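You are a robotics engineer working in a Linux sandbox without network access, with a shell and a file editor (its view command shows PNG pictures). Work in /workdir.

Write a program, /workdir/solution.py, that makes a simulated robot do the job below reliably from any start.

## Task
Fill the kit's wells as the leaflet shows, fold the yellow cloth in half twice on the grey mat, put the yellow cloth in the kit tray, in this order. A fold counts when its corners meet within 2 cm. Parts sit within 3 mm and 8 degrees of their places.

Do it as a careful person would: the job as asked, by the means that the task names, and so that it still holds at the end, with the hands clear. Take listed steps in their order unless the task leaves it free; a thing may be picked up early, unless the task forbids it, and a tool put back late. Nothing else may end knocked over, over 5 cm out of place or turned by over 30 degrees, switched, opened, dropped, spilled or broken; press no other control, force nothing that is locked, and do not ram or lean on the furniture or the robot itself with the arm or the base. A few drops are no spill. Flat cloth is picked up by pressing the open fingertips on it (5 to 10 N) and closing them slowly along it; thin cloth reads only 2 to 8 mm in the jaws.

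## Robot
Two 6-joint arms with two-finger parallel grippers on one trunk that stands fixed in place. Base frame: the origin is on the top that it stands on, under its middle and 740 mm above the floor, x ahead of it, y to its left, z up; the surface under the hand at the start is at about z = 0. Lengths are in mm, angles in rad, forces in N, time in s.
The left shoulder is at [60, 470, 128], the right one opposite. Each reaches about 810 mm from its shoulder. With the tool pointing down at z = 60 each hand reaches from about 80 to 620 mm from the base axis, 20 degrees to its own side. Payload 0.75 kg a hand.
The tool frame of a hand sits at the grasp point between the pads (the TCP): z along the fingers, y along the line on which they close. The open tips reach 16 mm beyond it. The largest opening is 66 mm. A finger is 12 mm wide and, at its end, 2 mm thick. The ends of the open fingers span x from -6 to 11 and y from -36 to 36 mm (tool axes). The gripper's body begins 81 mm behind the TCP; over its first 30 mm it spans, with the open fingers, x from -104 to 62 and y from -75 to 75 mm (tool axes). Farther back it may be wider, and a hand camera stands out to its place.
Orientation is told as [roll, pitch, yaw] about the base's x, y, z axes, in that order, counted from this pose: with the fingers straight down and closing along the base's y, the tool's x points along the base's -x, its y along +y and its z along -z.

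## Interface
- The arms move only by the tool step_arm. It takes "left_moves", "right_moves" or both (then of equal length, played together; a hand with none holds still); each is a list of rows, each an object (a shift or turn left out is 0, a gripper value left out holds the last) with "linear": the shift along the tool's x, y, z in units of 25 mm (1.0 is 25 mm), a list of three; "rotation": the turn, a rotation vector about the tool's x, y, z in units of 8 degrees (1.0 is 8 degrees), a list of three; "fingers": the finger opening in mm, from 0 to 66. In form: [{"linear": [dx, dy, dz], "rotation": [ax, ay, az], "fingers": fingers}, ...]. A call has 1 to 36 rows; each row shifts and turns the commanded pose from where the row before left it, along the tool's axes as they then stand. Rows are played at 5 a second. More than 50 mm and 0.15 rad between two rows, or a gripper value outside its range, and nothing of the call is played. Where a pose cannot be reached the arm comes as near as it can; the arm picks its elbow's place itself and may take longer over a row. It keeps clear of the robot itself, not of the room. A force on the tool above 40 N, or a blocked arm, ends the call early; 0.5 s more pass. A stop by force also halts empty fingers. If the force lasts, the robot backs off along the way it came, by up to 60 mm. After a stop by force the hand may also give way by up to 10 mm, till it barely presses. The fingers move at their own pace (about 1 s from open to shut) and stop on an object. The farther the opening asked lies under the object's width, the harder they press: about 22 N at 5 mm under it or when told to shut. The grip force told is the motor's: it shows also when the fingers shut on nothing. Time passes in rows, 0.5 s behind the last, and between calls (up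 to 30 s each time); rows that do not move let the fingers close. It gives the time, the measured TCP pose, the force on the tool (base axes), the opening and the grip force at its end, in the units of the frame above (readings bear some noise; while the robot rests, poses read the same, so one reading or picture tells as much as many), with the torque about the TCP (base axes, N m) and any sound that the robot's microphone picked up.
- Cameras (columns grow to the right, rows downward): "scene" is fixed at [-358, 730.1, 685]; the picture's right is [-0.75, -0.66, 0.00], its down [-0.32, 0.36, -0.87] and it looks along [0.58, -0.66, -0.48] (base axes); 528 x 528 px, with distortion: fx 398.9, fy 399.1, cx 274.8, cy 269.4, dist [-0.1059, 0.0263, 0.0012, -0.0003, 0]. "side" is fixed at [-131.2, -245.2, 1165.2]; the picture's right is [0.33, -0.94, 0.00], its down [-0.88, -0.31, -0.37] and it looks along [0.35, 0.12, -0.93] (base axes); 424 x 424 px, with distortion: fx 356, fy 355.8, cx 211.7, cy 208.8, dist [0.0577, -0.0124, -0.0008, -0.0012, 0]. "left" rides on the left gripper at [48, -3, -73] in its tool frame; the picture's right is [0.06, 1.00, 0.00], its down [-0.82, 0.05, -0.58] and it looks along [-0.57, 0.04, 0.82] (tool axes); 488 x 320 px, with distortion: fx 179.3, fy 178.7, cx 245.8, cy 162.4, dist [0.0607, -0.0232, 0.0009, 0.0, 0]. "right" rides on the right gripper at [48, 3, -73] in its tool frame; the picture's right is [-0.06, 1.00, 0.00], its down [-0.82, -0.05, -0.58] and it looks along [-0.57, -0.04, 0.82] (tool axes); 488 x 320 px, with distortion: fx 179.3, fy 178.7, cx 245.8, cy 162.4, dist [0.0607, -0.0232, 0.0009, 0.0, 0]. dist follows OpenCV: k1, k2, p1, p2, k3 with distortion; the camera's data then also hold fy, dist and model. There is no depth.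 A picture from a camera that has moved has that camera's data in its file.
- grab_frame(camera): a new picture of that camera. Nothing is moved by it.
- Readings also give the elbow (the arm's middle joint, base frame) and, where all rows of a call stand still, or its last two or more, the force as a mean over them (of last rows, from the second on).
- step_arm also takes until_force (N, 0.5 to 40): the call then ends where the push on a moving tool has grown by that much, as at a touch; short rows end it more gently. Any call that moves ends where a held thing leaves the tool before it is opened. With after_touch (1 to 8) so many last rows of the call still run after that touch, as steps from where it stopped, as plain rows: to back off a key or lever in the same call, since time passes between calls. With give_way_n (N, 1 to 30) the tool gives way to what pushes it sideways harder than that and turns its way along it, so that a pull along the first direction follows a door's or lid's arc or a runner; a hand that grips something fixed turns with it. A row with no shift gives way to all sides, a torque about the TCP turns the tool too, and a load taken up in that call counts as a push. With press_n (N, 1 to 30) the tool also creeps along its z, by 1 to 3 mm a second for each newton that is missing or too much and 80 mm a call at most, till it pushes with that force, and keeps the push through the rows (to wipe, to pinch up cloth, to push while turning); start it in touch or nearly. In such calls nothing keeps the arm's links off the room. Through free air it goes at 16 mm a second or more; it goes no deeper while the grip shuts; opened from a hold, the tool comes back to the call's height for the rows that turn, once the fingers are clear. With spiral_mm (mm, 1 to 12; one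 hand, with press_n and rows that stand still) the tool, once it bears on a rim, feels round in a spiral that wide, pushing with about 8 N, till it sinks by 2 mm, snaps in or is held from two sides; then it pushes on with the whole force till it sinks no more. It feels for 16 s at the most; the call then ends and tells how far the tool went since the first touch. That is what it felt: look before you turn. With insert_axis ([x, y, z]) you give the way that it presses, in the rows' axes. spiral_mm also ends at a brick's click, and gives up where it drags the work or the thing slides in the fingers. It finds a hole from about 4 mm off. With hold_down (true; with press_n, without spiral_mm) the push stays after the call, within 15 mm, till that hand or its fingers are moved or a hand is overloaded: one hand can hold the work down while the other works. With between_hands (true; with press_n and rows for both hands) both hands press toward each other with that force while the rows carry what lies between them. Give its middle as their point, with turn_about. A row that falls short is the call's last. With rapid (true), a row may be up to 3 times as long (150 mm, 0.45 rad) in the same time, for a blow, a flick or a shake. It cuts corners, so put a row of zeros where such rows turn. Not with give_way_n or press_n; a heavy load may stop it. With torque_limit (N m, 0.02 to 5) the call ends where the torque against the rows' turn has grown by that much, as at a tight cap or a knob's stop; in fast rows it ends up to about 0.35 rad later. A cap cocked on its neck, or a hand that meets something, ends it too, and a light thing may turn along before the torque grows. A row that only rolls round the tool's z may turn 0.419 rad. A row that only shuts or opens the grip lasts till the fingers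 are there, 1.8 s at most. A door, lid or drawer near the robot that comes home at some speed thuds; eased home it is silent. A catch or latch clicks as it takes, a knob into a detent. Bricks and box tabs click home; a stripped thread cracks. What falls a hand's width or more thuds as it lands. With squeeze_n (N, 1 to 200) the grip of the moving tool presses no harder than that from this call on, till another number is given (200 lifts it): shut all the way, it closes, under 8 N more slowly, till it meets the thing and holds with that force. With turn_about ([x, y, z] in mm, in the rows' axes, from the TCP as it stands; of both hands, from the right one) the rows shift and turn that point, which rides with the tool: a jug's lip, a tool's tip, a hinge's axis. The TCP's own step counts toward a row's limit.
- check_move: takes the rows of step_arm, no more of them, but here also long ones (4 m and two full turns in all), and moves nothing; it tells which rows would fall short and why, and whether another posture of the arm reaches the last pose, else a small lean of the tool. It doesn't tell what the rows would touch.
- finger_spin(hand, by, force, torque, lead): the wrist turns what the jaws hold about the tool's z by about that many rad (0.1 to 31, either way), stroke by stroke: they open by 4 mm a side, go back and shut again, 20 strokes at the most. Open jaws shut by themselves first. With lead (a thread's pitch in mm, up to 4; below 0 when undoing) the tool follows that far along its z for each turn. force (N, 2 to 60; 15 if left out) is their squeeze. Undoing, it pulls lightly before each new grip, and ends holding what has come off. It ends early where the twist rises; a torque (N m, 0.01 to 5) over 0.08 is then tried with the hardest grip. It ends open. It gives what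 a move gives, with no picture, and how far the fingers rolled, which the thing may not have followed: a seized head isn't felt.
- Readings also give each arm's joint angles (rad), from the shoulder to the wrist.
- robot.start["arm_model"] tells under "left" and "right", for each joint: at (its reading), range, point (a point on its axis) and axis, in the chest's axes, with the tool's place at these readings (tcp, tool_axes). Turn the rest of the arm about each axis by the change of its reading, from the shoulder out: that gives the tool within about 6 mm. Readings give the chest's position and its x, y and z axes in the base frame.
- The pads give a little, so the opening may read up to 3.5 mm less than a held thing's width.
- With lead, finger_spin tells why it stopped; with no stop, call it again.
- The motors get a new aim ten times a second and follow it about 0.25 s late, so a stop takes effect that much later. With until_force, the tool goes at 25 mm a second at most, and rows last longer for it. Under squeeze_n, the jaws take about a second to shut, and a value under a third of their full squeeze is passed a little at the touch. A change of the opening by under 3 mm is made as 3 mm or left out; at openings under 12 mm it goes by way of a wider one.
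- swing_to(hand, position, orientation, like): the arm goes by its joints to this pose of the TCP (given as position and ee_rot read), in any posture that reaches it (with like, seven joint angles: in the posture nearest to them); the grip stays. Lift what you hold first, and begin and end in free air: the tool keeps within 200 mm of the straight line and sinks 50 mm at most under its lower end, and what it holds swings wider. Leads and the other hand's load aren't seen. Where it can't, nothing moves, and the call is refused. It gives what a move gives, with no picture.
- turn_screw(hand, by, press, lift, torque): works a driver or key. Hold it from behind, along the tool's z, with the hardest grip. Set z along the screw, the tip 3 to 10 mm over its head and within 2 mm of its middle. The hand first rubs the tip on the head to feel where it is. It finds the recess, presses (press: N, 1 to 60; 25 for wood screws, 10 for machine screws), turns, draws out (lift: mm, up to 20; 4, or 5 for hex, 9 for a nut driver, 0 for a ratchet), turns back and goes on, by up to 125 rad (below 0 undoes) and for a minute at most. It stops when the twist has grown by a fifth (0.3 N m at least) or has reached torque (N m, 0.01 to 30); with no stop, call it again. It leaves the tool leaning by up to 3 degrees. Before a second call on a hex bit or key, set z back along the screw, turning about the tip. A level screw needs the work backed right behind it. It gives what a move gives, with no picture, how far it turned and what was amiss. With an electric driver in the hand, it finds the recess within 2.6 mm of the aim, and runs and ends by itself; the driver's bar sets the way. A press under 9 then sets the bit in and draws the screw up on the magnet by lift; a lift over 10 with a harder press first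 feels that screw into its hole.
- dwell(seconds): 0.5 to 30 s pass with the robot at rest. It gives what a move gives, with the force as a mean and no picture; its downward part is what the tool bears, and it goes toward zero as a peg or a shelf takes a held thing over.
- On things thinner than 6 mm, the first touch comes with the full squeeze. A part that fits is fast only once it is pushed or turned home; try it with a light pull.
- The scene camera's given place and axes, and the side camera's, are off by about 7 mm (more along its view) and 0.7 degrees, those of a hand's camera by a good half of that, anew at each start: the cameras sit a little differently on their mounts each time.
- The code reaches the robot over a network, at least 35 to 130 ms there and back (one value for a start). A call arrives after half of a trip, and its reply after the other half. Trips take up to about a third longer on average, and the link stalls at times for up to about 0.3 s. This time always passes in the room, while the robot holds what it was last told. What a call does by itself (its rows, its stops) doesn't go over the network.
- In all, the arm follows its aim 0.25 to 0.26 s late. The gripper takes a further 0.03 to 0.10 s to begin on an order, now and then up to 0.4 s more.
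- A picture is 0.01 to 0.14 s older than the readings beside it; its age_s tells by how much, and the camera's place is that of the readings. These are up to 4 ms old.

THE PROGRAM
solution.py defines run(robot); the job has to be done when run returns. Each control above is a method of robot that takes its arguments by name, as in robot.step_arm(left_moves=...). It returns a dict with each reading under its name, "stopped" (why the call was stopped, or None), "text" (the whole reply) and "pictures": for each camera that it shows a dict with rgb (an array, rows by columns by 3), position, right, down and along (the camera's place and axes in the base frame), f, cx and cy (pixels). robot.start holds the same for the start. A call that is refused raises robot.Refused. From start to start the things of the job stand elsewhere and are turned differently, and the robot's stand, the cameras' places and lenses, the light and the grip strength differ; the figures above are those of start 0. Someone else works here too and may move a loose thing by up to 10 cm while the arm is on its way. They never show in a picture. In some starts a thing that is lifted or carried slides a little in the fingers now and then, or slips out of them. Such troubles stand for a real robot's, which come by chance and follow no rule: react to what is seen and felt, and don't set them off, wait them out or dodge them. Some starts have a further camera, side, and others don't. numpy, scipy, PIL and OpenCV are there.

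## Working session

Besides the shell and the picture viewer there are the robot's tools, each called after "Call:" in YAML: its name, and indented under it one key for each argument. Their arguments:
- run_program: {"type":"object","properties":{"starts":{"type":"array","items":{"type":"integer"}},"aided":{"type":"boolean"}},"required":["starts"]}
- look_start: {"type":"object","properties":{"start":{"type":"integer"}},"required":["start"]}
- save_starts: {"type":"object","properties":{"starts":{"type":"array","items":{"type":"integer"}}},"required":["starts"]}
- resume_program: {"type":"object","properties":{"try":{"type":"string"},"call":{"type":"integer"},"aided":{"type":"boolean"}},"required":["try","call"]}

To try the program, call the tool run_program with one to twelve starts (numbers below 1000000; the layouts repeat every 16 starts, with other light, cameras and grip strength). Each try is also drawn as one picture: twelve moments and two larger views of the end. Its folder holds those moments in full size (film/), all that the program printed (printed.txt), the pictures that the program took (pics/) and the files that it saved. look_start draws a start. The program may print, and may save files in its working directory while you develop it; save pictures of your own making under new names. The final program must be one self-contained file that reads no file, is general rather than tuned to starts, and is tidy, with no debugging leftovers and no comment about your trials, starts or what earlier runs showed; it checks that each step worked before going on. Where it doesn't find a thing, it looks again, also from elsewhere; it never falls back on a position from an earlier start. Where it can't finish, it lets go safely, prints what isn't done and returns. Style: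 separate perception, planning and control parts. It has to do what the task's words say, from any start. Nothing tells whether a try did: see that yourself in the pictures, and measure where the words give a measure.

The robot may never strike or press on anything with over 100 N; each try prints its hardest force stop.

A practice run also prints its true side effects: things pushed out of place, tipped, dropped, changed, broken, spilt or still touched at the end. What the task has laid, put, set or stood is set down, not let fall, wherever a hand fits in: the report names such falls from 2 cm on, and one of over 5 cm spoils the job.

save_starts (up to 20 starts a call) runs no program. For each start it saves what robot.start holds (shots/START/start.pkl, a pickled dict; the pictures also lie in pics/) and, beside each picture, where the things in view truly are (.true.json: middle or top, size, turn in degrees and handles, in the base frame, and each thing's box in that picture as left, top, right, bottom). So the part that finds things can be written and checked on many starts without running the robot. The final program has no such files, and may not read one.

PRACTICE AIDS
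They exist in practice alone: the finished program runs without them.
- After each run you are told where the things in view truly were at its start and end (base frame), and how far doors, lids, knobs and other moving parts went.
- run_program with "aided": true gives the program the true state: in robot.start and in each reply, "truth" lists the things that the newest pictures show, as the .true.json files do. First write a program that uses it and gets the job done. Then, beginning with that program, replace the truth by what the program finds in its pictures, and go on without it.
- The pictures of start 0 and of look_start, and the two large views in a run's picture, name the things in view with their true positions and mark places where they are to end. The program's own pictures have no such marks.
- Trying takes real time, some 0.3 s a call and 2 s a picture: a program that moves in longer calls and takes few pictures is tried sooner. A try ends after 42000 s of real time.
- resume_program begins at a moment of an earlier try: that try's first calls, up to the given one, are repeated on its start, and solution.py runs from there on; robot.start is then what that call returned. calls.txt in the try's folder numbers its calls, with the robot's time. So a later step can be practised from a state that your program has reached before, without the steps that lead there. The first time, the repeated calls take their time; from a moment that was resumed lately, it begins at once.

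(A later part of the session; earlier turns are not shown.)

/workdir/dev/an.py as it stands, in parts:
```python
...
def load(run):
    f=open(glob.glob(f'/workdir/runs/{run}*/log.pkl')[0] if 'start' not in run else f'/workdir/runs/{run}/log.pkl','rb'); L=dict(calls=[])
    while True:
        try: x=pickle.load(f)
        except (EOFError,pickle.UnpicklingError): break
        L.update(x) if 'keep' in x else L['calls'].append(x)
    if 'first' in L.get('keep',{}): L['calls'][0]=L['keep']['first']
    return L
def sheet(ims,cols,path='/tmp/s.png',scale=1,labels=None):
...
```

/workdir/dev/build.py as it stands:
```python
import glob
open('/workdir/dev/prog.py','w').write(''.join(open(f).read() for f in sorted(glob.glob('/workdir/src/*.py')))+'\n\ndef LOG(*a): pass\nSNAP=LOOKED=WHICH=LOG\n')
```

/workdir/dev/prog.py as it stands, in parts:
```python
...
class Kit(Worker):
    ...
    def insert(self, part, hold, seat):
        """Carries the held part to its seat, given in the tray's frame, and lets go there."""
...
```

```bash
cd /workdir && for r in runs/03[345]_start*; do if grep -q "RESULT2\|bench\|peek" $r/log.txt; then echo "== $r"; awk '/RESULT1/{f=1} f' $r/log.txt | grep -E "RESULT|pinched|BENCH|bench|peek|touch" | cut -c1-210 | head -9; fi; done
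```

```text
== runs/033_start74
[217 333s] RESULT1 pairs [27, 31, 294, 297, 299, 299] C [[-120, 143, 6], [-109, -150, 11], [-138, -155, 1], [-146, 144, 2]] sides [160.6, 295.3, 160.3, 296.9] 0.5 4.6 quad [[-142, -155], [19, -150], [11, 146], 
[229 354s] touch right [ 0.7 -1.2  1.7] [1.2 3.6 5.3]
[229 354s] touch left [ 0.2 -2.9  2.4] [-0.4  1.   9.8]
[232 367s] pinched r [-1.   0.6  1.8] 8N gap 4.2 l [1.9 2.4 1.7] 9N gap 2.7
[254 393s] RESULT2 pairs [4, 11, 30, 32, 33, 33] C [[-134, -40, 11], [-129, -42, 1], [-135, -71, 1], [-137, -73, 4]] sides [147.3, 160.9, 151.4, 162.9] 2.1 1.9 quad [[-135, -72], [12, -81], [22, 79], [-129, 91]
[261 405s] touch right [0.4 0.5 2.9] [ 1.2 -1.4  3.9]
[263 408s] pinched r [ 0.  -0.4  1.9] 3N gap 8.7
[278 426s] RESULT3 pairs [3, 26, 28, 28, 31, 31] C [[-120, -52, 12], [-137, -35, 5], [-143, -65, 5], [-144, -65, 8]] sides [151.4, 163.4, 148.2, 159.0] 1.8 3.0 quad [[-148, -65], [3, -84], [20, 79], [-128, 93]]
== runs/033_start75
[203 280s] RESULT1 pairs [15, 32, 284, 297, 298, 311] C [[-119, 152, 1], [-130, -145, 9], [-130, -159, 4], [-148, 139, 1]] sides [142.5, 291.1, 158.0, 310.5] 6.0 12.5 quad [[-130, -157], [12, -145], [8, 146], [
[215 301s] touch right [-1.   0.6  4.2] [-1.5 -3.5  4.5]
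[215 301s] touch left [0.7 0.6 2.9] [-0.5  2.2  7.2]
[217 311s] pinched r [2.2 0.3 1.8] 5N gap 3.0 l [ 1.2 -0.9  2.6] 10N gap 6.5
[240 336s] RESULT2 pairs [12, 26, 34, 41, 52, 64] C [[-126, -4, 3], [-92, -58, 1], [-118, -55, 1], [-124, -45, 2]] sides [166.7, 156.5, 142.1, 170.8] 7.1 10.7 quad [[-136, -51], [29, -73], [45, 83], [-93, 114]]
== runs/033_start76
[262 420s] RESULT1 pairs [8, 8, 293, 298, 299, 305] C [[-119, -152, 5], [-123, -147, 1], [-128, 152, 1], [-133, 146, 3]] sides [146.0, 292.4, 145.9, 304.5] 2.4 5.3 quad [[-124, -153], [21, -142], [12, 150], [-1
[271 439s] touch right [-0.4 -0.1  2.3] [ 5.  11.1  4.6]
[271 439s] touch left [ 0.4 -0.8  2.5] [-0.9  1.4 10.3]
[273 448s] pinched r [0.6 2.1 2.2] 5N gap 4.9 l [1.5 0.4 2.2] 6N gap 7.2
[296 474s] RESULT2 pairs [5, 7, 12, 15, 16, 18] C [[-124, -73, 1], [-133, -65, 3], [-137, -67, 5], [-122, -75, 7]] sides [158.8, 148.8, 153.1, 146.2] 2.7 8.0 quad [[-137, -73], [22, -73], [20, 76], [-133, 73]]
[305 488s] touch right [0.7 0.1 5. ] [-0.4  1.7  2. ]
[307 492s] pinched r [-0.6  0.4  3. ] 2N gap 3.9
[323 510s] RESULT3 pairs [2, 6, 7, 17, 18, 19] C [[-136, -61, 5], [-137, -56, 8], [-138, -56, 10], [-121, -64, 11]] sides [146.7, 145.6, 143.6, 147.2] 1.3 4.2 quad [[-141, -62], [6, -76], [19, 69], [-124, 84]]
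== runs/033_start77
[278 441s] RESULT1 pairs [13, 34, 282, 294, 296, 308] C [[-115, 156, 2], [-123, -140, 4], [-121, -152, 4], [-145, 141, 1]] sides [143.7, 293.0, 155.3, 310.7] 6.7 13.1 quad [[-127, -153], [16, -145], [10, 148], 
[287 459s] touch right [-0.8  0.7  2.4] [-2.8 -5.3  4.8]
[287 459s] touch left [ 0.8 -0.2  2.4] [-2.3  0.8  7.5]
[289 470s] pinched r [1.6 0.1 2. ] 8N gap 5.2 l [ 1.1 -1.2  2. ] 6N gap 4.3
[312 496s] RESULT2 pairs [5, 12, 16, 20, 25, 35] C [[-119, -62, 6], [-121, -58, 6], [-131, -51, 4], [-110, -80, 3]] sides [155.4, 147.0, 146.2, 170.3] 7.7 15.0 quad [[-132, -78], [23, -72], [29, 75], [-116, 91]
[322 510s] touch right [ 1.3 -0.   3. ] [0.  2.  3.2]
[324 513s] pinched r [-0.8 -0.8  2.5] 3N gap 3.7
[340 531s] RESULT3 pairs [4, 14, 20, 23, 31, 34] C [[-120, -62, 12], [-139, -53, 14], [-140, -50, 13], [-118, -75, 9]] sides [155.3, 144.0, 137.5, 164.5] 7.6 16.8 quad [[-149, -73], [6, -79], [14, 65], [-121, 8
== runs/033_start78
[201 284s] RESULT1 pairs [10, 30, 290, 295, 296, 302] C [[-115, 152, 3], [-116, -143, 12], [-145, -137, 7], [-123, 158, 2]] sides [160.0, 291.5, 142.6, 302.2] 2.7 9.9 quad [[-146, -145], [14, -146], [13, 145], 
[213 306s] touch right [0.1 0.1 2.2] [-0.2  1.   2.1]
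[213 306s] touch left [ 0.5 -3.   3. ] [-1.7  1.   9.9]
[215 316s] pinched r [0.  1.3 1.7] 2N gap 4.8 l [2.8 1.8 2.3] 7N gap 3.6
[238 343s] RESULT2 pairs [15, 19, 31, 31, 44, 48] C [[-123, -37, 7], [-110, -39, 1], [-109, -83, 1], [-121, -68, 3]] sides [149.4, 161.8, 152.5, 179.1] 3.5 12.6 quad [[-122, -81], [27, -79], [37, 82], [-115, 98
[246 356s] touch right [-0.2  1.3  1.7] [1.3 4.  6.8]
[248 360s] pinched r [ 0.6 -0.2  1.5] 5N gap 6.4
[264 378s] RESULT3 pairs [7, 14, 25, 27, 37, 38] C [[-134, -41, 12], [-133, -39, 5], [-135, -77, 5], [-140, -64, 9]] sides [152.7, 162.5, 146.3, 169.2] 2.6 6.8 quad [[-143, -76], [9, -82], [17, 80], [-128, 93]]
== runs/033_start79
[214 288s] RESULT1 pairs [4, 10, 294, 295, 297, 298] C [[-137, 142, 3], [-122, -152, 12], [-128, -153, 5], [-134, 145, 2]] sides [146.1, 289.8, 147.8, 297.6] 2.2 3.9 quad [[-131, -154], [15, -146], [11, 144], [
[226 309s] touch right [-0.   2.   8.4] [0.7 1.9 2.8]
[226 309s] touch left [ 0.6 -0.6  2. ] [-0.1  3.2 10.9]
[228 318s] pinched r [-0.6  3.   2.5] 3N gap 4.6 l [ 1.3 -0.   1.7] 6N gap 3.2
[251 343s] RESULT2 pairs [4, 8, 8, 33, 35, 36] C [[-124, -71, 7], [-92, -63, 1], [-125, -76, 1], [-127, -70, 5]] sides [151.4, 143.4, 151.9, 158.4] 3.7 5.0 quad [[-126, -80], [25, -67], [23, 76], [-129, 79]]
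[257 354s] touch right [0.  0.3 3. ] [1.6 2.4 5.6]
[259 357s] pinched r [-0.1  0.6  2.6] 5N gap 3.2
[276 375s] RESULT3 pairs [8, 9, 11, 11, 11, 17] C [[-130, -54, 13], [-129, -61, 5], [-138, -55, 9], [-138, -47, 11]] sides [146.7, 141.4, 142.9, 160.3] 5.6 7.2 quad [[-142, -61], [4, -75], [28, 65], [-111, 97]]
== runs/033_start80
[203 288s] RESULT1 pairs [27, 35, 293, 296, 297, 298] C [[-121, 145, 4], [-116, -148, 14], [-149, -152, 1], [-148, 146, 2]] sides [160.3, 295.4, 161.2, 297.3] 0.4 2.4 quad [[-148, -152], [12, -150], [12, 146], 
[214 308s] touch right [0.  0.3 3.5] [2.1 3.  2. ]
[214 308s] touch left [ 0.2 -0.3  2.9] [-1.5  0.9  7.4]
[216 321s] pinched r [0.9 0.6 2.8] 4N gap 2.6 l [1.1 0.2 2.5] 6N gap 3.0
[239 348s] RESULT2 pairs [5, 15, 37, 37, 38, 39] C [[-128, -24, 10], [-116, -24, 1], [-127, -61, 1], [-131, -60, 3]] sides [149.7, 156.8, 152.2, 164.5] 2.7 3.9 quad [[-132, -61], [16, -81], [40, 74], [-110, 102
[245 359s] touch right [1.9 0.6 2.2] [1.  4.2 7.5]
[247 363s] pinched r [-1.  -1.5  1.9] 5N gap 4.2
[262 380s] RESULT3 pairs [3, 9, 29, 31, 33, 34] C [[-135, -41, 13], [-131, -37, 5], [-137, -71, 5], [-137, -70, 8]] sides [146.8, 161.1, 147.4, 163.1] 1.9 2.3 quad [[-139, -73], [7, -83], [16, 77], [-131, 90]]
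== runs/033_start82
[280 421s] RESULT1 pairs [27, 96, 291, 293, 296, 307] C [[-126, 127, 1], [-116, -165, 3], [-20, -161, 4], [-99, 125, 3]] sides [175.7, 298.0, 156.5, 284.9] 4.1 11.6 quad [[-132, -157], [44, -154], [17, 143], [-
[292 442s] touch right [1.2 3.2 5.4] [1.8 4.2 2.9]
[292 442s] touch left [ 1.3 -0.5  3.5] [-1.2  2.9 11.9]
[294 451s] pinched r [ 0.2 -0.5  3.4] 2N gap 2.0 l [ 2.6 -0.4  2.8] 8N gap 3.5
[317 478s] RESULT2 pairs [5, 43, 166, 169, 196, 200] C [[-131, -75, 4], [-131, -79, 1], [-125, 90, 1], [-156, 119, 1]] sides [142.8, 169.9, 172.7, 240.5] 28.4 22.6 quad [[-124, -77], [18, -85], [23, 85], [-131,
== runs/033_start83
[230 335s] RESULT1 pairs [21, 32, 286, 295, 297, 307] C [[-121, 140, 3], [-94, -154, 10], [-109, -167, 4], [-150, 127, 5]] sides [139.5, 296.4, 161.8, 309.9] 4.0 10.8 quad [[-111, -171], [27, -150], [10, 146], 
[242 356s] touch right [-2.5  0.1  3.2] [4.  6.1 1.5]
[242 356s] touch left [ 0.6 -1.7  3.6] [0.  0.8 9.1]
[244 366s] pinched r [1.1 4.4 1.4] 4N gap 5.0 l [2.4 1.  2.9] 9N gap 2.8
[267 392s] RESULT2 pairs [12, 27, 31, 35, 39, 52] C [[-139, -22, 4], [-99, -55, 1], [-126, -58, 1], [-134, -52, 8]] sides [169.7, 137.4, 152.3, 171.7] 6.5 10.6 quad [[-144, -58], [25, -73], [36, 64], [-109, 110
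[274 404s] touch right [-0.1  0.5  3. ] [0.7 0.6 1.5]
[276 407s] pinched r [-0.5  1.4  1.5] 3N gap 3.6
[291 424s] RESULT3 pairs [8, 19, 19, 23, 24, 32] C [[-140, -32, 9], [-117, -55, 5], [-136, -55, 5], [-140, -51, 11]] sides [155.3, 143.9, 146.7, 158.7] 5.5 6.9 quad [[-143, -55], [11, -70], [16, 74], [-127, 103
== runs/033_start84
[181 253s] RESULT1 pairs [5, 15, 294, 294, 294, 294] C [[-135, 144, 3], [-121, -149, 16], [-112, -148, 4], [-131, 145, 2]] sides [146.6, 289.6, 149.0, 298.3] 1.7 3.4 quad [[-125, -152], [21, -143], [13, 147], [
[193 276s] touch right [0.5 0.7 1.8] [-1.4 -1.3  2.7]
[193 276s] touch left [-0.1 -1.2  3.5] [-0.8  1.4  9.2]
[195 286s] pinched r [0.  0.5 1.4] 5N gap 3.0 l [1.6 0.5 3.3] 7N gap 4.0
[218 314s] RESULT2 pairs [2, 5, 7, 12, 15, 16] C [[-119, -71, 8], [-106, -78, 1], [-115, -69, 2], [-118, -71, 6]] sides [151.3, 146.1, 151.6, 152.9] 1.5 5.2 quad [[-119, -76], [33, -75], [35, 71], [-117, 77]]
[224 325s] touch right [0.8 0.4 1.9] [0.6 2.9 5.5]
[226 328s] pinched r [-0.4 -0.8  1.7] 4N gap 9.0
[241 346s] RESULT3 pairs [5, 9, 14, 15, 23, 26] C [[-127, -64, 10], [-140, -58, 5], [-145, -50, 6], [-147, -47, 10]] sides [157.8, 148.0, 145.3, 151.0] 5.5 9.3 quad [[-151, -61], [6, -77], [23, 70], [-122, 87]]
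== runs/034_start85
[274 381s] RESULT1 pairs [5, 5, 296, 296, 297, 298] C [[-132, 150, 3], [-131, -146, 10], [-129, -147, 5], [-128, 150, 1]] sides [148.6, 293.4, 148.0, 297.5] 1.4 3.4 quad [[-133, -146], [15, -146], [15, 148], [-
[284 400s] touch r [ 3.5 -1.5  7.6] l [ 2.7 -0.2  3.4]
[286 409s] pinched r 1N gap 4.6 l 9N gap 6.5
[308 434s] RESULT2 pairs [3, 4, 6, 17, 21, 22] C [[-139, -70, 4], [-117, -75, 1], [-134, -70, 1], [-138, -72, 2]] sides [149.6, 147.1, 151.3, 147.1] 0.9 2.3 quad [[-139, -71], [10, -78], [16, 69], [-135, 76]]
[316 446s] touch r [ 0.1 -0.   1.6]
[317 448s] pinched r 1N gap 4.1
[334 466s] RESULT3 pairs [1, 4, 5, 6, 7, 7] C [[-140, -59, 10], [-135, -61, 5], [-141, -59, 5], [-141, -59, 9]] sides [149.0, 148.4, 149.0, 145.0] 1.3 2.3 quad [[-144, -59], [4, -74], [18, 74], [-130, 85]]
== runs/034_start86
[244 354s] RESULT1 pairs [4, 9, 293, 296, 296, 299] C [[-104, -157, 3], [-103, -155, 1], [-125, 141, 2], [-133, 137, 1]] sides [146.2, 297.5, 145.8, 299.6] 0.7 4.2 quad [[-107, -161], [39, -147], [12, 149], [-1
[254 373s] touch l [1.8 1.  2.2] r [0.8 0.2 1.5]
[256 382s] pinched l 4N gap 3.1 r 9N gap 4.8
[278 406s] RESULT2 pairs [2, 8, 9, 17, 24, 24] C [[-116, -78, 1], [-129, -68, 2], [-137, -67, 3], [-137, -67, 5]] sides [149.8, 152.0, 153.0, 157.7] 1.1 10.4 quad [[-134, -78], [16, -76], [20, 76], [-133, 80]]
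[288 421s] touch r [-0.3 -1.2  3.6]
[289 423s] pinched r 0N gap 3.4
[307 442s] RESULT3 pairs [3, 4, 4, 9, 11, 13] C [[-136, -57, 5], [-140, -50, 9], [-143, -47, 10], [-139, -48, 11]] sides [152.3, 147.4, 146.9, 156.1] 2.1 5.6 quad [[-144, -56], [7, -74], [23, 73], [-121, 98]]
== runs/034_start88
[258 378s] RESULT1 pairs [2, 4, 295, 296, 296, 298] C [[-129, 147, 4], [-131, -147, 5], [-131, -149, 4], [-130, 149, 1]] sides [146.4, 292.8, 148.1, 298.5] 1.4 4.1 quad [[-134, -149], [13, -147], [14, 146], [-1
[266 396s] touch r [-0.9 -0.2  0.6] l [3.4 1.3 2.2]
[268 402s] pinched r 5N gap 3.1 l 7N gap 4.2
[290 428s] RESULT2 pairs [3, 4, 6, 32, 35, 35] C [[-134, -67, 5], [-100, -78, 1], [-131, -70, 1], [-134, -70, 4]] sides [149.9, 145.7, 150.3, 149.3] 1.9 5.7 quad [[-135, -70], [15, -71], [15, 75], [-135, 80]]
[298 442s] touch r [ 0.2 -0.2  1.1]
[299 444s] pinched r 0N gap 3.8
[317 463s] RESULT3 pairs [5, 6, 7, 7, 10, 11] C [[-139, -49, 12], [-133, -52, 5], [-140, -51, 5], [-143, -49, 10]] sides [148.6, 145.5, 146.9, 146.1] 0.1 2.4 quad [[-144, -50], [2, -74], [24, 70], [-120, 94]]
== runs/034_start92
[242 353s] RESULT1 pairs [2, 4, 297, 298, 299, 300] C [[-120, -155, 2], [-122, -154, 1], [-132, 145, 3], [-135, 143, 3]] sides [146.6, 293.0, 148.2, 302.6] 2.1 4.3 quad [[-122, -158], [24, -146], [12, 147], [-1
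[251 371s] touch r [ 0.6 -0.3  3.2] l [3.3 0.6 2.6]
[253 380s] pinched r 10N gap 3.2 l 8N gap 3.6
[275 404s] RESULT2 pairs [19, 31, 57, 59, 69, 76] C [[-117, -68, 1], [-132, -1, 1], [-163, -7, 1], [-133, -58, 2]] sides [154.7, 139.2, 162.9, 170.0] 10.1 22.0 quad [[-139, -67], [16, -68], [25, 71], [-135, 103
== runs/034_start93
[261 385s] RESULT1 pairs [2, 5, 293, 294, 298, 299] C [[-131, 144, 3], [-129, -150, 3], [-129, -149, 2], [-131, 149, 1]] sides [148.9, 293.2, 147.6, 301.3] 2.6 6.3 quad [[-135, -154], [14, -148], [14, 145], [-1
[273 407s] touch r [ 0.3 -0.2  5.2] l [1.7 0.7 2.3]
[275 418s] pinched r 5N gap 3.6 l 6N gap 3.1
[297 442s] RESULT2 pairs [14, 20, 53, 63, 66, 78] C [[-135, -61, 3], [-123, -68, 1], [-147, -10, 1], [-165, -3, 3]] sides [148.3, 140.3, 168.9, 172.7] 17.5 24.6 quad [[-132, -65], [16, -71], [19, 69], [-146, 10
== runs/035_start100
[219 301s] RESULT1 pairs [9, 9, 291, 294, 295, 298] C [[-133, 148, 3], [-127, -146, 12], [-128, -143, 4], [-125, 152, 2]] sides [148.9, 299.9, 147.5, 300.8] 0.6 4.2 quad [[-131, -149], [18, -149], [16, 151], [-
[228 316s] touch l [-1.9  1.1  2.2] r [0.3 0.5 2.2]
[246 360s] touch l [-1.6 -0.1  2. ]
[262 385s] touch l [0.7 1.2 3.6]
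[280 409s] RESULT1b pairs [10, 23, 277, 280, 288, 290] C [[-149, 135, 3], [-141, -141, 11], [-133, -144, 5], [-128, 146, 2]] sides [146.9, 296.7, 147.9, 290.7] 3.0 8.8 quad [[-140, -145], [7, -151], [4, 146], [
[288 423s] touch r [ 2.2 -0.3  4.2] l [-3.4  0.4  1.2]
[312 456s] RESULT2 pairs [14, 34, 41, 58, 88, 98] C [[-119, -74, 1], [-140, -20, 1], [-162, 14, 1], [-167, 1, 1]] sides [127.3, 144.7, 189.1, 218.8] 29.3 34.7 quad [[-118, -72], [10, -67], [27, 77], [-149, 144]
== runs/035_start101
[255 382s] RESULT1 pairs [2, 7, 294, 295, 297, 299] C [[-133, 143, 4], [-122, -152, 6], [-122, -151, 4], [-128, 147, 1]] sides [145.6, 294.3, 148.7, 300.4] 1.5 4.9 quad [[-125, -155], [21, -147], [12, 147], [-1
[262 391s] touch r [ 1.7 -0.4  2.2]
[269 408s] touch l [-1.6  0.5  1.9]
[285 436s] touch l [-0.2  0.   3. ]
[300 460s] touch l [-4.1  2.2  1.1]
[318 482s] RESULT1b pairs [3, 18, 257, 259, 272, 274] C [[-148, 104, 1], [-125, -153, 5], [-127, -151, 4], [-138, 120, 3]] sides [146.8, 297.1, 144.5, 277.7] 6.1 7.5 quad [[-125, -157], [22, -153], [4, 143], [-
[329 498s] touch r [ 1.7 -1.   5.9] l [-2.6 -0.5  2.1]
[353 534s] RESULT2 pairs [2, 9, 48, 50, 56, 58] C [[-132, -59, 2], [-125, -65, 1], [-155, -15, 1], [-154, -16, 1]] sides [161.5, 141.6, 161.2, 167.3] 9.7 16.8 quad [[-146, -63], [16, -71], [18, 71], [-140, 104]
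== runs/035_start103
[224 330s] RESULT1 pairs [3, 7, 296, 296, 298, 298] C [[-134, 150, 3], [-133, -146, 9], [-130, -148, 3], [-131, 150, 1]] sides [148.3, 292.6, 147.2, 298.0] 1.6 3.7 quad [[-136, -150], [12, -145], [11, 147], [-1
[231 340s] touch r [0.5 0.2 1.6]
[237 349s] touch l [-2.   1.4  2.2]
[254 375s] touch l [-1.2  0.6  1.4]
[272 399s] RESULT1b pairs [10, 22, 273, 278, 290, 295] C [[-135, 140, 3], [-148, -133, 7], [-134, -150, 3], [-126, 144, 1]] sides [146.9, 291.5, 147.8, 296.2] 2.5 9.6 quad [[-144, -153], [3, -153], [16, 139], [
[280 413s] touch r [0.7 0.5 1.3] l [-1.9  1.4  2. ]
[304 446s] RESULT2 pairs [24, 110, 139, 146, 150, 158] C [[-135, -63, 2], [-115, -77, 1], [-63, 64, 1], [-172, 71, 3]] sides [147.2, 136.6, 171.4, 217.8] 27.4 35.9 quad [[-131, -77], [16, -72], [19, 65], [-135,
== runs/035_start104
[266 390s] RESULT1 pairs [3, 3, 296, 297, 298, 299] C [[-123, 145, 3], [-115, -152, 6], [-116, -154, 4], [-121, 144, 1]] sides [146.3, 292.2, 146.8, 299.6] 1.9 4.7 quad [[-116, -153], [30, -146], [21, 146], [-1
    bench(r,c,T); c.look(spot,90); measures(r,c,'RESULT1b',laid_of(sw))
  File "solution.py", line 36, in bench
== runs/035_start105
[231 340s] RESULT1 pairs [7, 11, 293, 294, 299, 300] C [[-123, -153, 9], [-119, -147, 1], [-127, 147, 2], [-133, 145, 5]] sides [145.6, 291.2, 147.9, 301.3] 2.5 4.9 quad [[-126, -154], [19, -146], [12, 146], [-
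[240 354s] touch r [ 0.9 -0.4  2.2] l [-2.8  0.9  1.8]
[264 385s] RESULT2 pairs [5, 6, 9, 13, 15, 15] C [[-123, -73, 1], [-133, -62, 3], [-136, -67, 5], [-134, -71, 7]] sides [150.5, 148.7, 151.3, 148.0] 0.3 2.7 quad [[-136, -71], [15, -73], [17, 75], [-134, 77]]
[274 399s] touch r [ 1.5 -0.6  2.8]
[275 401s] pinched r 1N gap 3.6
[293 420s] RESULT3 pairs [3, 5, 8, 8, 8, 9] C [[-138, -62, 5], [-140, -53, 8], [-140, -57, 11], [-139, -59, 13]] sides [147.6, 148.0, 150.5, 150.5] 1.0 2.2 quad [[-142, -62], [5, -74], [20, 73], [-130, 88]]
== runs/035_start106
[250 360s] RESULT1 pairs [1, 5, 296, 296, 297, 297] C [[-134, 145, 3], [-127, -151, 5], [-127, -151, 4], [-130, 146, 1]] sides [147.3, 295.2, 148.4, 297.3] 1.2 4.0 quad [[-129, -152], [18, -150], [12, 145], [-1
    bench(r,c,T); c.look(spot,90); measures(r,c,'RESULT1b',laid_of(sw))
  File "solution.py", line 36, in bench
== runs/035_start96
[237 372s] RESULT1 pairs [7, 11, 292, 293, 298, 299] C [[-126, 152, 1], [-132, 146, 9], [-124, -147, 8], [-126, -146, 1]] sides [148.2, 293.0, 143.0, 300.9] 1.9 7.7 quad [[-130, -151], [18, -144], [8, 149], [-1
[246 387s] touch r [ 1.4 -0.8  1.5] l [-2.3  0.5  2. ]
[270 422s] RESULT2 pairs [7, 12, 14, 16, 20, 22] C [[-137, -64, 1], [-132, -67, 13], [-118, -75, 1], [-130, -66, 1]] sides [152.8, 148.7, 151.6, 152.1] 1.9 8.8 quad [[-135, -76], [17, -71], [16, 78], [-135, 76]
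[280 438s] touch r [0.  1.  2.8]
[281 440s] pinched r 1N gap 3.2
[299 458s] RESULT3 pairs [5, 9, 9, 10, 14, 14] C [[-149, -51, 8], [-144, -52, 16], [-140, -61, 5], [-145, -54, 6]] sides [152.0, 147.3, 152.4, 156.1] 1.7 7.1 quad [[-152, -61], [0, -74], [17, 72], [-134, 94]]
== runs/035_start97
[238 342s] RESULT1 pairs [3, 7, 293, 294, 299, 300] C [[-126, -152, 3], [-127, -150, 1], [-131, 148, 4], [-134, 143, 7]] sides [146.4, 292.9, 148.6, 301.3] 2.0 4.9 quad [[-131, -155], [15, -146], [11, 146], [-1
[245 352s] touch r [1.8 0.6 2.9]
[251 367s] touch l [-3.1  0.3  2.5]
[269 406s] touch l [-0.4 -0.7  3.4]
[284 430s] touch l [-3.   0.6  1.3]
[302 455s] RESULT1b pairs [2, 11, 270, 270, 279, 279] C [[-129, -140, 2], [-130, -140, 1], [-138, 139, 3], [-145, 130, 2]] sides [147.0, 288.0, 148.0, 282.0] 4.2 4.5 quad [[-132, -144], [14, -135], [6, 153], [-
[312 470s] touch l [-2.2  1.5  2.7] r [3.3 0.7 4. ]
[336 505s] RESULT2 pairs [7, 29, 88, 93, 109, 114] C [[-129, -63, 1], [-154, 26, 1], [-180, 39, 1], [-134, -59, 4]] sides [144.2, 135.7, 172.1, 193.1] 26.2 40.1 quad [[-129, -63], [15, -72], [17, 64], [-142, 13
== runs/035_start98
[317 467s] RESULT1 pairs [4, 4, 295, 296, 298, 299] C [[-133, 149, 2], [-129, -146, 7], [-130, -150, 5], [-129, 149, 1]] sides [146.8, 297.4, 148.3, 300.1] 1.7 3.2 quad [[-131, -150], [16, -150], [14, 148], [-1
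    bench(r,c,T); c.look(spot,90); measures(r,c,'RESULT1b',laid_of(sw))
  File "solution.py", line 36, in bench
```

```bash
cd /workdir && python3 dev/build.py; python3 dev/catch.py $(cd runs; ls -d 033_start* 034_start* 035_start*) 2>&1 | cut -c1-200; grep -h "TRIAL" runs/035_start*/log.txt | cut -c1-200
```

```text
033_start74 eB  -3.1 row 0 T-B along   1.1 Tin  27.9 low end in   0.6 z  2.3 lean   21 roll  0.05 yaw  0.5 F  4.4 drawn T  34 B  33
033_start75 eB  -6.8 row 1 T-B along  13.9 Tin  16.6 low end in   2.5 z  3.0 lean   21 roll -0.17 yaw -1.5 F  7.6 drawn T  44 B  40
033_start76 eB  -3.3 row 0 T-B along  -6.4 Tin  -0.3 low end in  -0.6 z  2.6 lean   22 roll  0.04 yaw  1.5 F  6.7 drawn T  44 B  29
033_start77 eB  -6.2 row 1 T-B along  12.9 Tin  15.5 low end in   0.0 z  2.3 lean   21 roll -0.07 yaw -4.1 F  4.9 drawn T  22 B  29
033_start78 eB  -5.9 row 0 T-B along  -4.8 Tin  20.5 low end in   1.6 z  3.3 lean   21 roll  0.34 yaw  2.4 F  5.8 drawn T  40 B  47
033_start79 eB  -0.9 row 0 T-B along  -1.0 Tin   2.0 low end in   0.6 z  2.2 lean   21 roll -0.10 yaw  1.7 F  7.9 drawn T  36 B  30
033_start80 eB  -0.3 row 0 T-B along   1.0 Tin  30.1 low end in   2.7 z  2.9 lean   21 roll  0.06 yaw  1.2 F  6.5 drawn T  34 B  36
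033_start82 eB  -5.8 row 2 T-B along  14.9 Tin -60.5 low end in -71.9 z  3.6 lean   21 roll  0.17 yaw -11.8 F 10.1 drawn T  30 B   9
033_start83 eB   2.0 row 0 T-B along  10.5 Tin  23.4 low end in  -0.3 z  3.6 lean   22 roll  0.21 yaw -0.3 F  5.7 drawn T  32 B  42
033_start84 eB  -2.0 row 0 T-B along  -0.8 Tin  -6.7 low end in  -6.2 z  3.8 lean   21 roll  0.08 yaw -0.5 F  5.6 drawn T  34 B  30
034_start85 eB   1.8 row 0 T-B along   1.1 Tin  -2.7 low end in  -1.0 z  4.2 lean   21 roll  0.22 yaw -0.4 F 10.3 drawn T  37 B  31
034_start86 eB  -3.9 row 0 T-B along  -2.9 Tin  -5.3 low end in  -4.5 z  2.4 lean   21 roll -0.09 yaw  0.6 F  3.4 drawn T  35 B  28
034_start88 eB  -0.5 row 0 T-B along  -0.4 Tin   0.3 low end in   1.3 z  3.4 lean   21 roll  0.34 yaw -0.3 F  9.1 drawn T  34 B  29
034_start92 eB  -2.7 row 0 T-B along  -2.2 Tin  -1.5 low end in   2.4 z  3.6 lean   22 roll  0.31 yaw  0.8 F  8.1 drawn T  33 B  15
034_start93 eB  -3.9 row 0 T-B along  -3.9 Tin  -0.2 low end in  -1.2 z  2.7 lean   21 roll  0.44 yaw  0.5 F  5.1 drawn T  36 B  18
035_start100 eB  -3.5 row -3 T-B along  -3.9 Tin  -3.3 low end in  -1.4 z  2.6 lean   21 roll -0.02 yaw -0.2 F  8.9 drawn T  36 B  26
035_start101 eB   0.9 row -3 T-B along  -3.1 Tin  -0.9 low end in -14.1 z  2.2 lean   21 roll -0.20 yaw -0.5 F  9.2 drawn T  32 B  24
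035_start103 eB   1.3 row -3 T-B along   0.9 Tin  -1.3 low end in -12.8 z  2.8 lean   21 roll -0.16 yaw -0.4 F  9.0 drawn T  30 B  12
035_start105 eB  -3.8 row 0 T-B along  -4.4 Tin  -5.4 low end in  -4.2 z  2.8 lean   28 roll -0.02 yaw  0.2 F  7.0 drawn T  36 B  32
035_start96 eB  -2.8 row 0 T-B along  -3.0 Tin  -1.5 low end in  -5.4 z  2.4 lean   28 roll  0.11 yaw -1.2 F  5.5 drawn T  36 B  32
035_start97 eB   0.7 row -3 T-B along  -3.5 Tin  -0.5 low end in -12.8 z  3.4 lean   21 roll -0.09 yaw -1.2 F  8.8 drawn T  41 B  32
[233 326s] TRIAL row3 A spans (294, 295) (259, 269) (261, 272) [('l', 9, 2.0), ('r', 8, 5.5)] lifted [('l', np.float64(14.1), 2.0), ('r', np.float64(12.9), 5.1)]
[251 371s] TRIAL row-4 B spans (282, 292) (260, 282) (254, 284) [('l', 15, 5.9)] lifted [('l', np.float64(16.9), 2.0), ('r', np.float64(220.2), 65.9)]
[267 395s] TRIAL row6 C spans (274, 289) (254, 284) (260, 288) [('l', 15, 5.5)] lifted [('l', np.float64(13.4), 2.0), ('r', np.float64(220.3), 65.9)]
[293 433s] TRIAL row0 A spans (277, 290) (263, 277) (260, 277) [('r', 6, 4.7), ('l', 10, 4.7)] lifted [('l', np.float64(18.2), 2.0), ('r', np.float64(14.0), 4.3)]
[274 420s] TRIAL row3 D spans (295, 297) (261, 272) (261, 272) [('l', 8, 3.1)] lifted [('l', np.float64(14.1), 1.7), ('r', np.float64(8.9), 4.8)]
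[290 448s] TRIAL row-4 C spans (273, 286) (249, 259) (244, 256) [('l', 14, 4.8)] lifted [('l', np.float64(12.9), 4.8), ('r', np.float64(209.2), 66.0)]
[305 468s] TRIAL row-7 A spans (267, 277) (248, 259) (234, 249) [('l', 7, 8.2)] lifted [('l', np.float64(15.1), 1.7), ('r', np.float64(209.1), 66.0)]
[334 510s] TRIAL row0 A spans (259, 272) (256, 272) (255, 272) [('r', 6, 3.4), ('l', 12, 3.7)] lifted [('l', np.float64(16.7), 2.7), ('r', np.float64(13.4), 3.4)]
[242 359s] TRIAL row3 D spans (296, 298) (262, 281) (261, 282) [('l', 9, 2.9)] lifted [('l', np.float64(15.6), 2.9), ('r', np.float64(10.2), 2.9)]
[259 386s] TRIAL row-4 A spans (277, 294) (258, 294) (256, 294) [('l', 5, 2.5)] lifted [('l', np.float64(16.1), 2.5), ('r', np.float64(215.8), 65.9)]
[285 423s] TRIAL row0 B spans (273, 295) (243, 271) (245, 273) [('r', 17, 2.2), ('l', 12, 4.0)] lifted [('l', np.float64(16.1), 2.2), ('r', np.float64(8.0), 2.2)]
[245 361s] TRIAL row0 A spans (299, 294) (261, 262) (257, 259) [('r', 10, 3.6), ('l', 9, 3.2)] lifted [('l', np.float64(16.0), 3.2), ('r', np.float64(13.8), 3.6)]
[251 398s] TRIAL row0 A spans (293, 298) (257, 266) (255, 264) [('r', 11, 6.7), ('l', 7, 4.6)] lifted [('l', np.float64(18.2), 4.3), ('r', np.float64(9.7), 3.5)]
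[256 378s] TRIAL row3 D spans (294, 299) (248, 263) (246, 262) [('l', 10, 4.3)] lifted [('l', np.float64(14.1), 4.2), ('r', np.float64(10.2), 3.0)]
[274 416s] TRIAL row-4 C spans (274, 287) (245, 260) (242, 258) [('l', 15, 4.8)] lifted [('l', np.float64(14.9), 4.6), ('r', np.float64(208.5), 66.0)]
[289 441s] TRIAL row-7 A spans (271, 281) (246, 262) (248, 262) [('l', 10, 3.2)] lifted [('l', np.float64(15.1), 3.0), ('r', np.float64(208.8), 66.0)]
[317 481s] TRIAL row0 A spans (270, 279) (255, 268) (255, 267) [('l', 12, 4.0), ('r', 8, 4.6)] lifted [('l', np.float64(15.0), 2.7), ('r', np.float64(15.6), 4.3)]
```

```bash
cd /workdir && cat > dev/peek2.py <<'E'
import sys,re; sys.path.insert(0,'/workdir/dev')
from an import *
# peek2.py pattern cols RUN...
ims=[];lab=[]
for run in sys.argv[3:]:
    L=load(run); seen=set()
    for tag,a,b in L['keep'].get('snaps',[]):
        if re.search(sys.argv[1],tag) and tag not in seen:
            seen.add(tag)
            for c in L['calls'][a:b]:
                if c['name']=='grab_frame' and c['kw']['camera']=='left':
                    im=np.asarray(c['reply']['pictures']['left']['rgb'])[40:220,125:365].astype(float)
                    ims.append(cv2.resize(np.clip(im*1.15,0,255),None,fx=2,fy=2,interpolation=cv2.INTER_CUBIC)); lab.append(f"{run[9:]} {tag}")
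sheet(ims,int(sys.argv[2]),labels=lab)
E
python3 dev/peek2.py "tent|pinch|hang" 3 037_start118 037_start119 037_start121 037_start123
```

```text
(no output)
```

View /tmp/s.png

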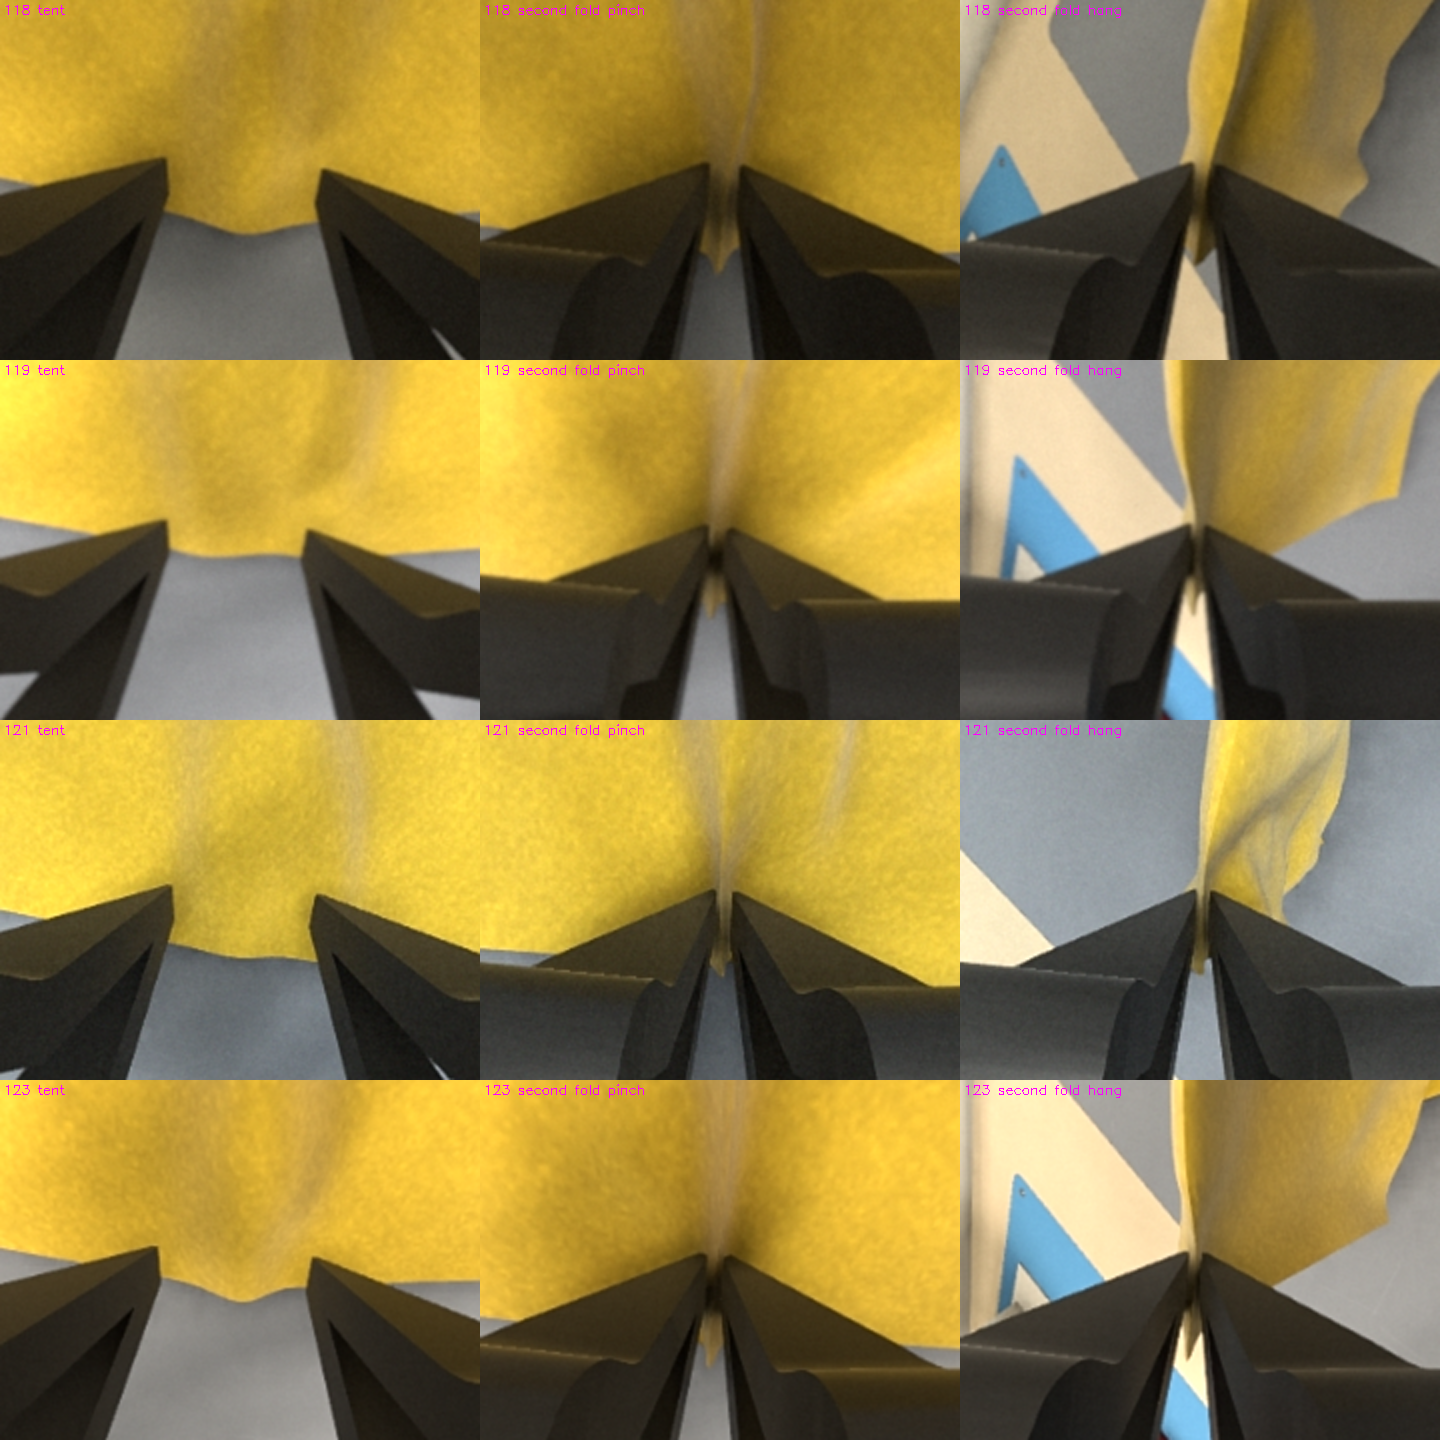

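```bash
cd /workdir && ls runs | sed 's/_start.*//' | uniq -c | tail -14; for r in runs/030_*; do echo "== $r"; cut -c1-230 $r/log.txt | head -40; done | head -90
```

```text
     12 024
      9 025
      1 026
      1 027
      1 028
      1 029
      1 030
      1 031
      9 032
     11 033
     11 034
     11 035
     11 036
     11 037
== runs/030_start62
[5 353s] corners [[134.3 224.7   3. ]
 [132.7 -68.3   3. ]
 [136.7 -70.4   3. ]
 [132.3 227.7   2. ]]
[5 353s] order: right bottom, right top, left bottom, left top [2 1 3 0]
[10 361s] touch left [-1.1 -0.   2.7] [-0.8 -0.5  8.1]
[12 369s] pinched l [ 1.2 -0.1  2.6] 6N gap 2.5
[18 373s] touch left [0.2 0.3 2.7] [ 0.4 -2.2  9.3]
[22 386s] RES 44 2 72 pinch ([3, 14, 6, 15], [1, 4, 2, 2]) lift ([3, 24, 4, 20], [1, -1, 2, -3]) left over ([8, 25, -7, 11], [1, -5, -2, -11])
[27 391s] touch left [0.2 0.5 2.7] [-0.2  3.7  7.5]
[29 394s] STOP stopped in row 3 (left hand): the held thing left the tool; the commanded pose is now the measured one
[30 400s] pinched l [-0.1 -0.6  2.7] 6N gap 4.9
[36 404s] touch left [ 2.1 -2.7  3.9] [ 2.6 -1.5  6.6]
[40 411s] RES 44 6 72 pinch ([14, 14, 16, 16], [2, 1, -1, -3]) lift ([23, 24, 29, 28], [-1, 0, -5, -6]) left over ([31, 46, 13, 30], [3, -1, -10, -20])
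[45 416s] touch left [ 0.2 -0.8  2.7] [-0.2 -2.7 13.1]
[47 425s] pinched l [-0.2  0.7  2.7] 11N gap 5.0
[53 429s] touch left [ 0.6 -1.   2.6] [-0.9  0.7  9.5]
[57 435s] RES 62 2 72 pinch ([15, 8, 26, 23], [10, 8, 2, 1]) lift ([24, 17, 33, 27], [2, 3, 3, 3]) left over ([22, 26, 15, 21], [1, 3, -12, -18])
[62 440s] touch left [ 0.2 -0.2  2.6] [ 0.6 -0.5 10.1]
[64 444s] pinched l [-0.2  0.1  2.5] 12N gap 9.0
[70 448s] touch left [-0.6 -0.5  2.8] [-0.1  0.8  8.4]
[74 454s] RES 62 6 72 pinch ([19, 19, 18, 18], [4, 4, 3, 3]) lift ([20, 25, 16, 17], [4, 1, 2, 3]) left over ([17, 24, 5, 11], [4, 5, -12, -17])
[79 459s] touch left [ 0.4 -0.1  2.6] [-0.5 -2.2  9.2]
[81 463s] pinched l [-0.3  0.   2.6] 8N gap 8.5
[87 467s] touch left [2.1 0.5 3. ] [0.4 0.6 7.7]
[91 489s] RES 44 0 72 pinch ([6, 10, 6, 14], [1, 5, 4, 1]) lift ([6, 17, 6, 16], [0, -2, 3, -1]) left over ([11, 27, -5, 12], [2, 1, -12, -21])
[96 494s] touch left [-0.2 -1.1  2.6] [-0.3  0.2  8.8]
[98 500s] pinched l [0.3 0.9 2.5] 12N gap 2.2
[104 504s] touch left [ 0.6 -1.6  3.2] [0.1 0.1 9.7]
[108 510s] RES 44 12 72 pinch ([13, 13, 23, 19], [-4, -2, -10, -6]) lift ([19, 20, 29, 25], [-4, -2, -11, -8]) left over ([7, 18, 37, 36], [0, 2, -13, -16])
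[113 514s] touch left [ 0.2 -0.2  3.4] [ 0.9 -0.4  7.4]
[115 518s] pinched l [-0.3  0.2  3.1] 6N gap 2.4
[121 523s] touch left [-0.3 -0.6  3. ] [1.  0.6 8.8]
[125 529s] RES 30 3 72 pinch ([2, 4, 0, 0], [0, 2, 0, 0]) lift ([7, 10, 2, 0], [-3, -1, -1, -1]) left over ([-10, 1, 49, 45], [-3, -2, -9, -12])
[130 534s] touch left [ 1.5 -2.6  3.5] [ 1.3 -1.2  5.5]
[132 538s] pinched l [-1.3  2.5  3.1] 8N gap 3.6
[138 542s] touch left [ 1.6 -2.2  3.8] [ 2.  -2.4  6.1]
[142 565s] RES 44 3 120 pinch ([2, 1, 0, 1], [19, 19, 0, 3]) lift ([4, 3, 3, 3], [33, 31, 3, 6]) left over ([-11, -1, 49, 45], [24, 25, -9, -9])
[147 570s] touch left [ 0.8 -0.4  2.8] [ 1.1 -0.8  8. ]
[149 574s] pinched l [-0.8  0.2  2.8] 8N gap 3.4
```

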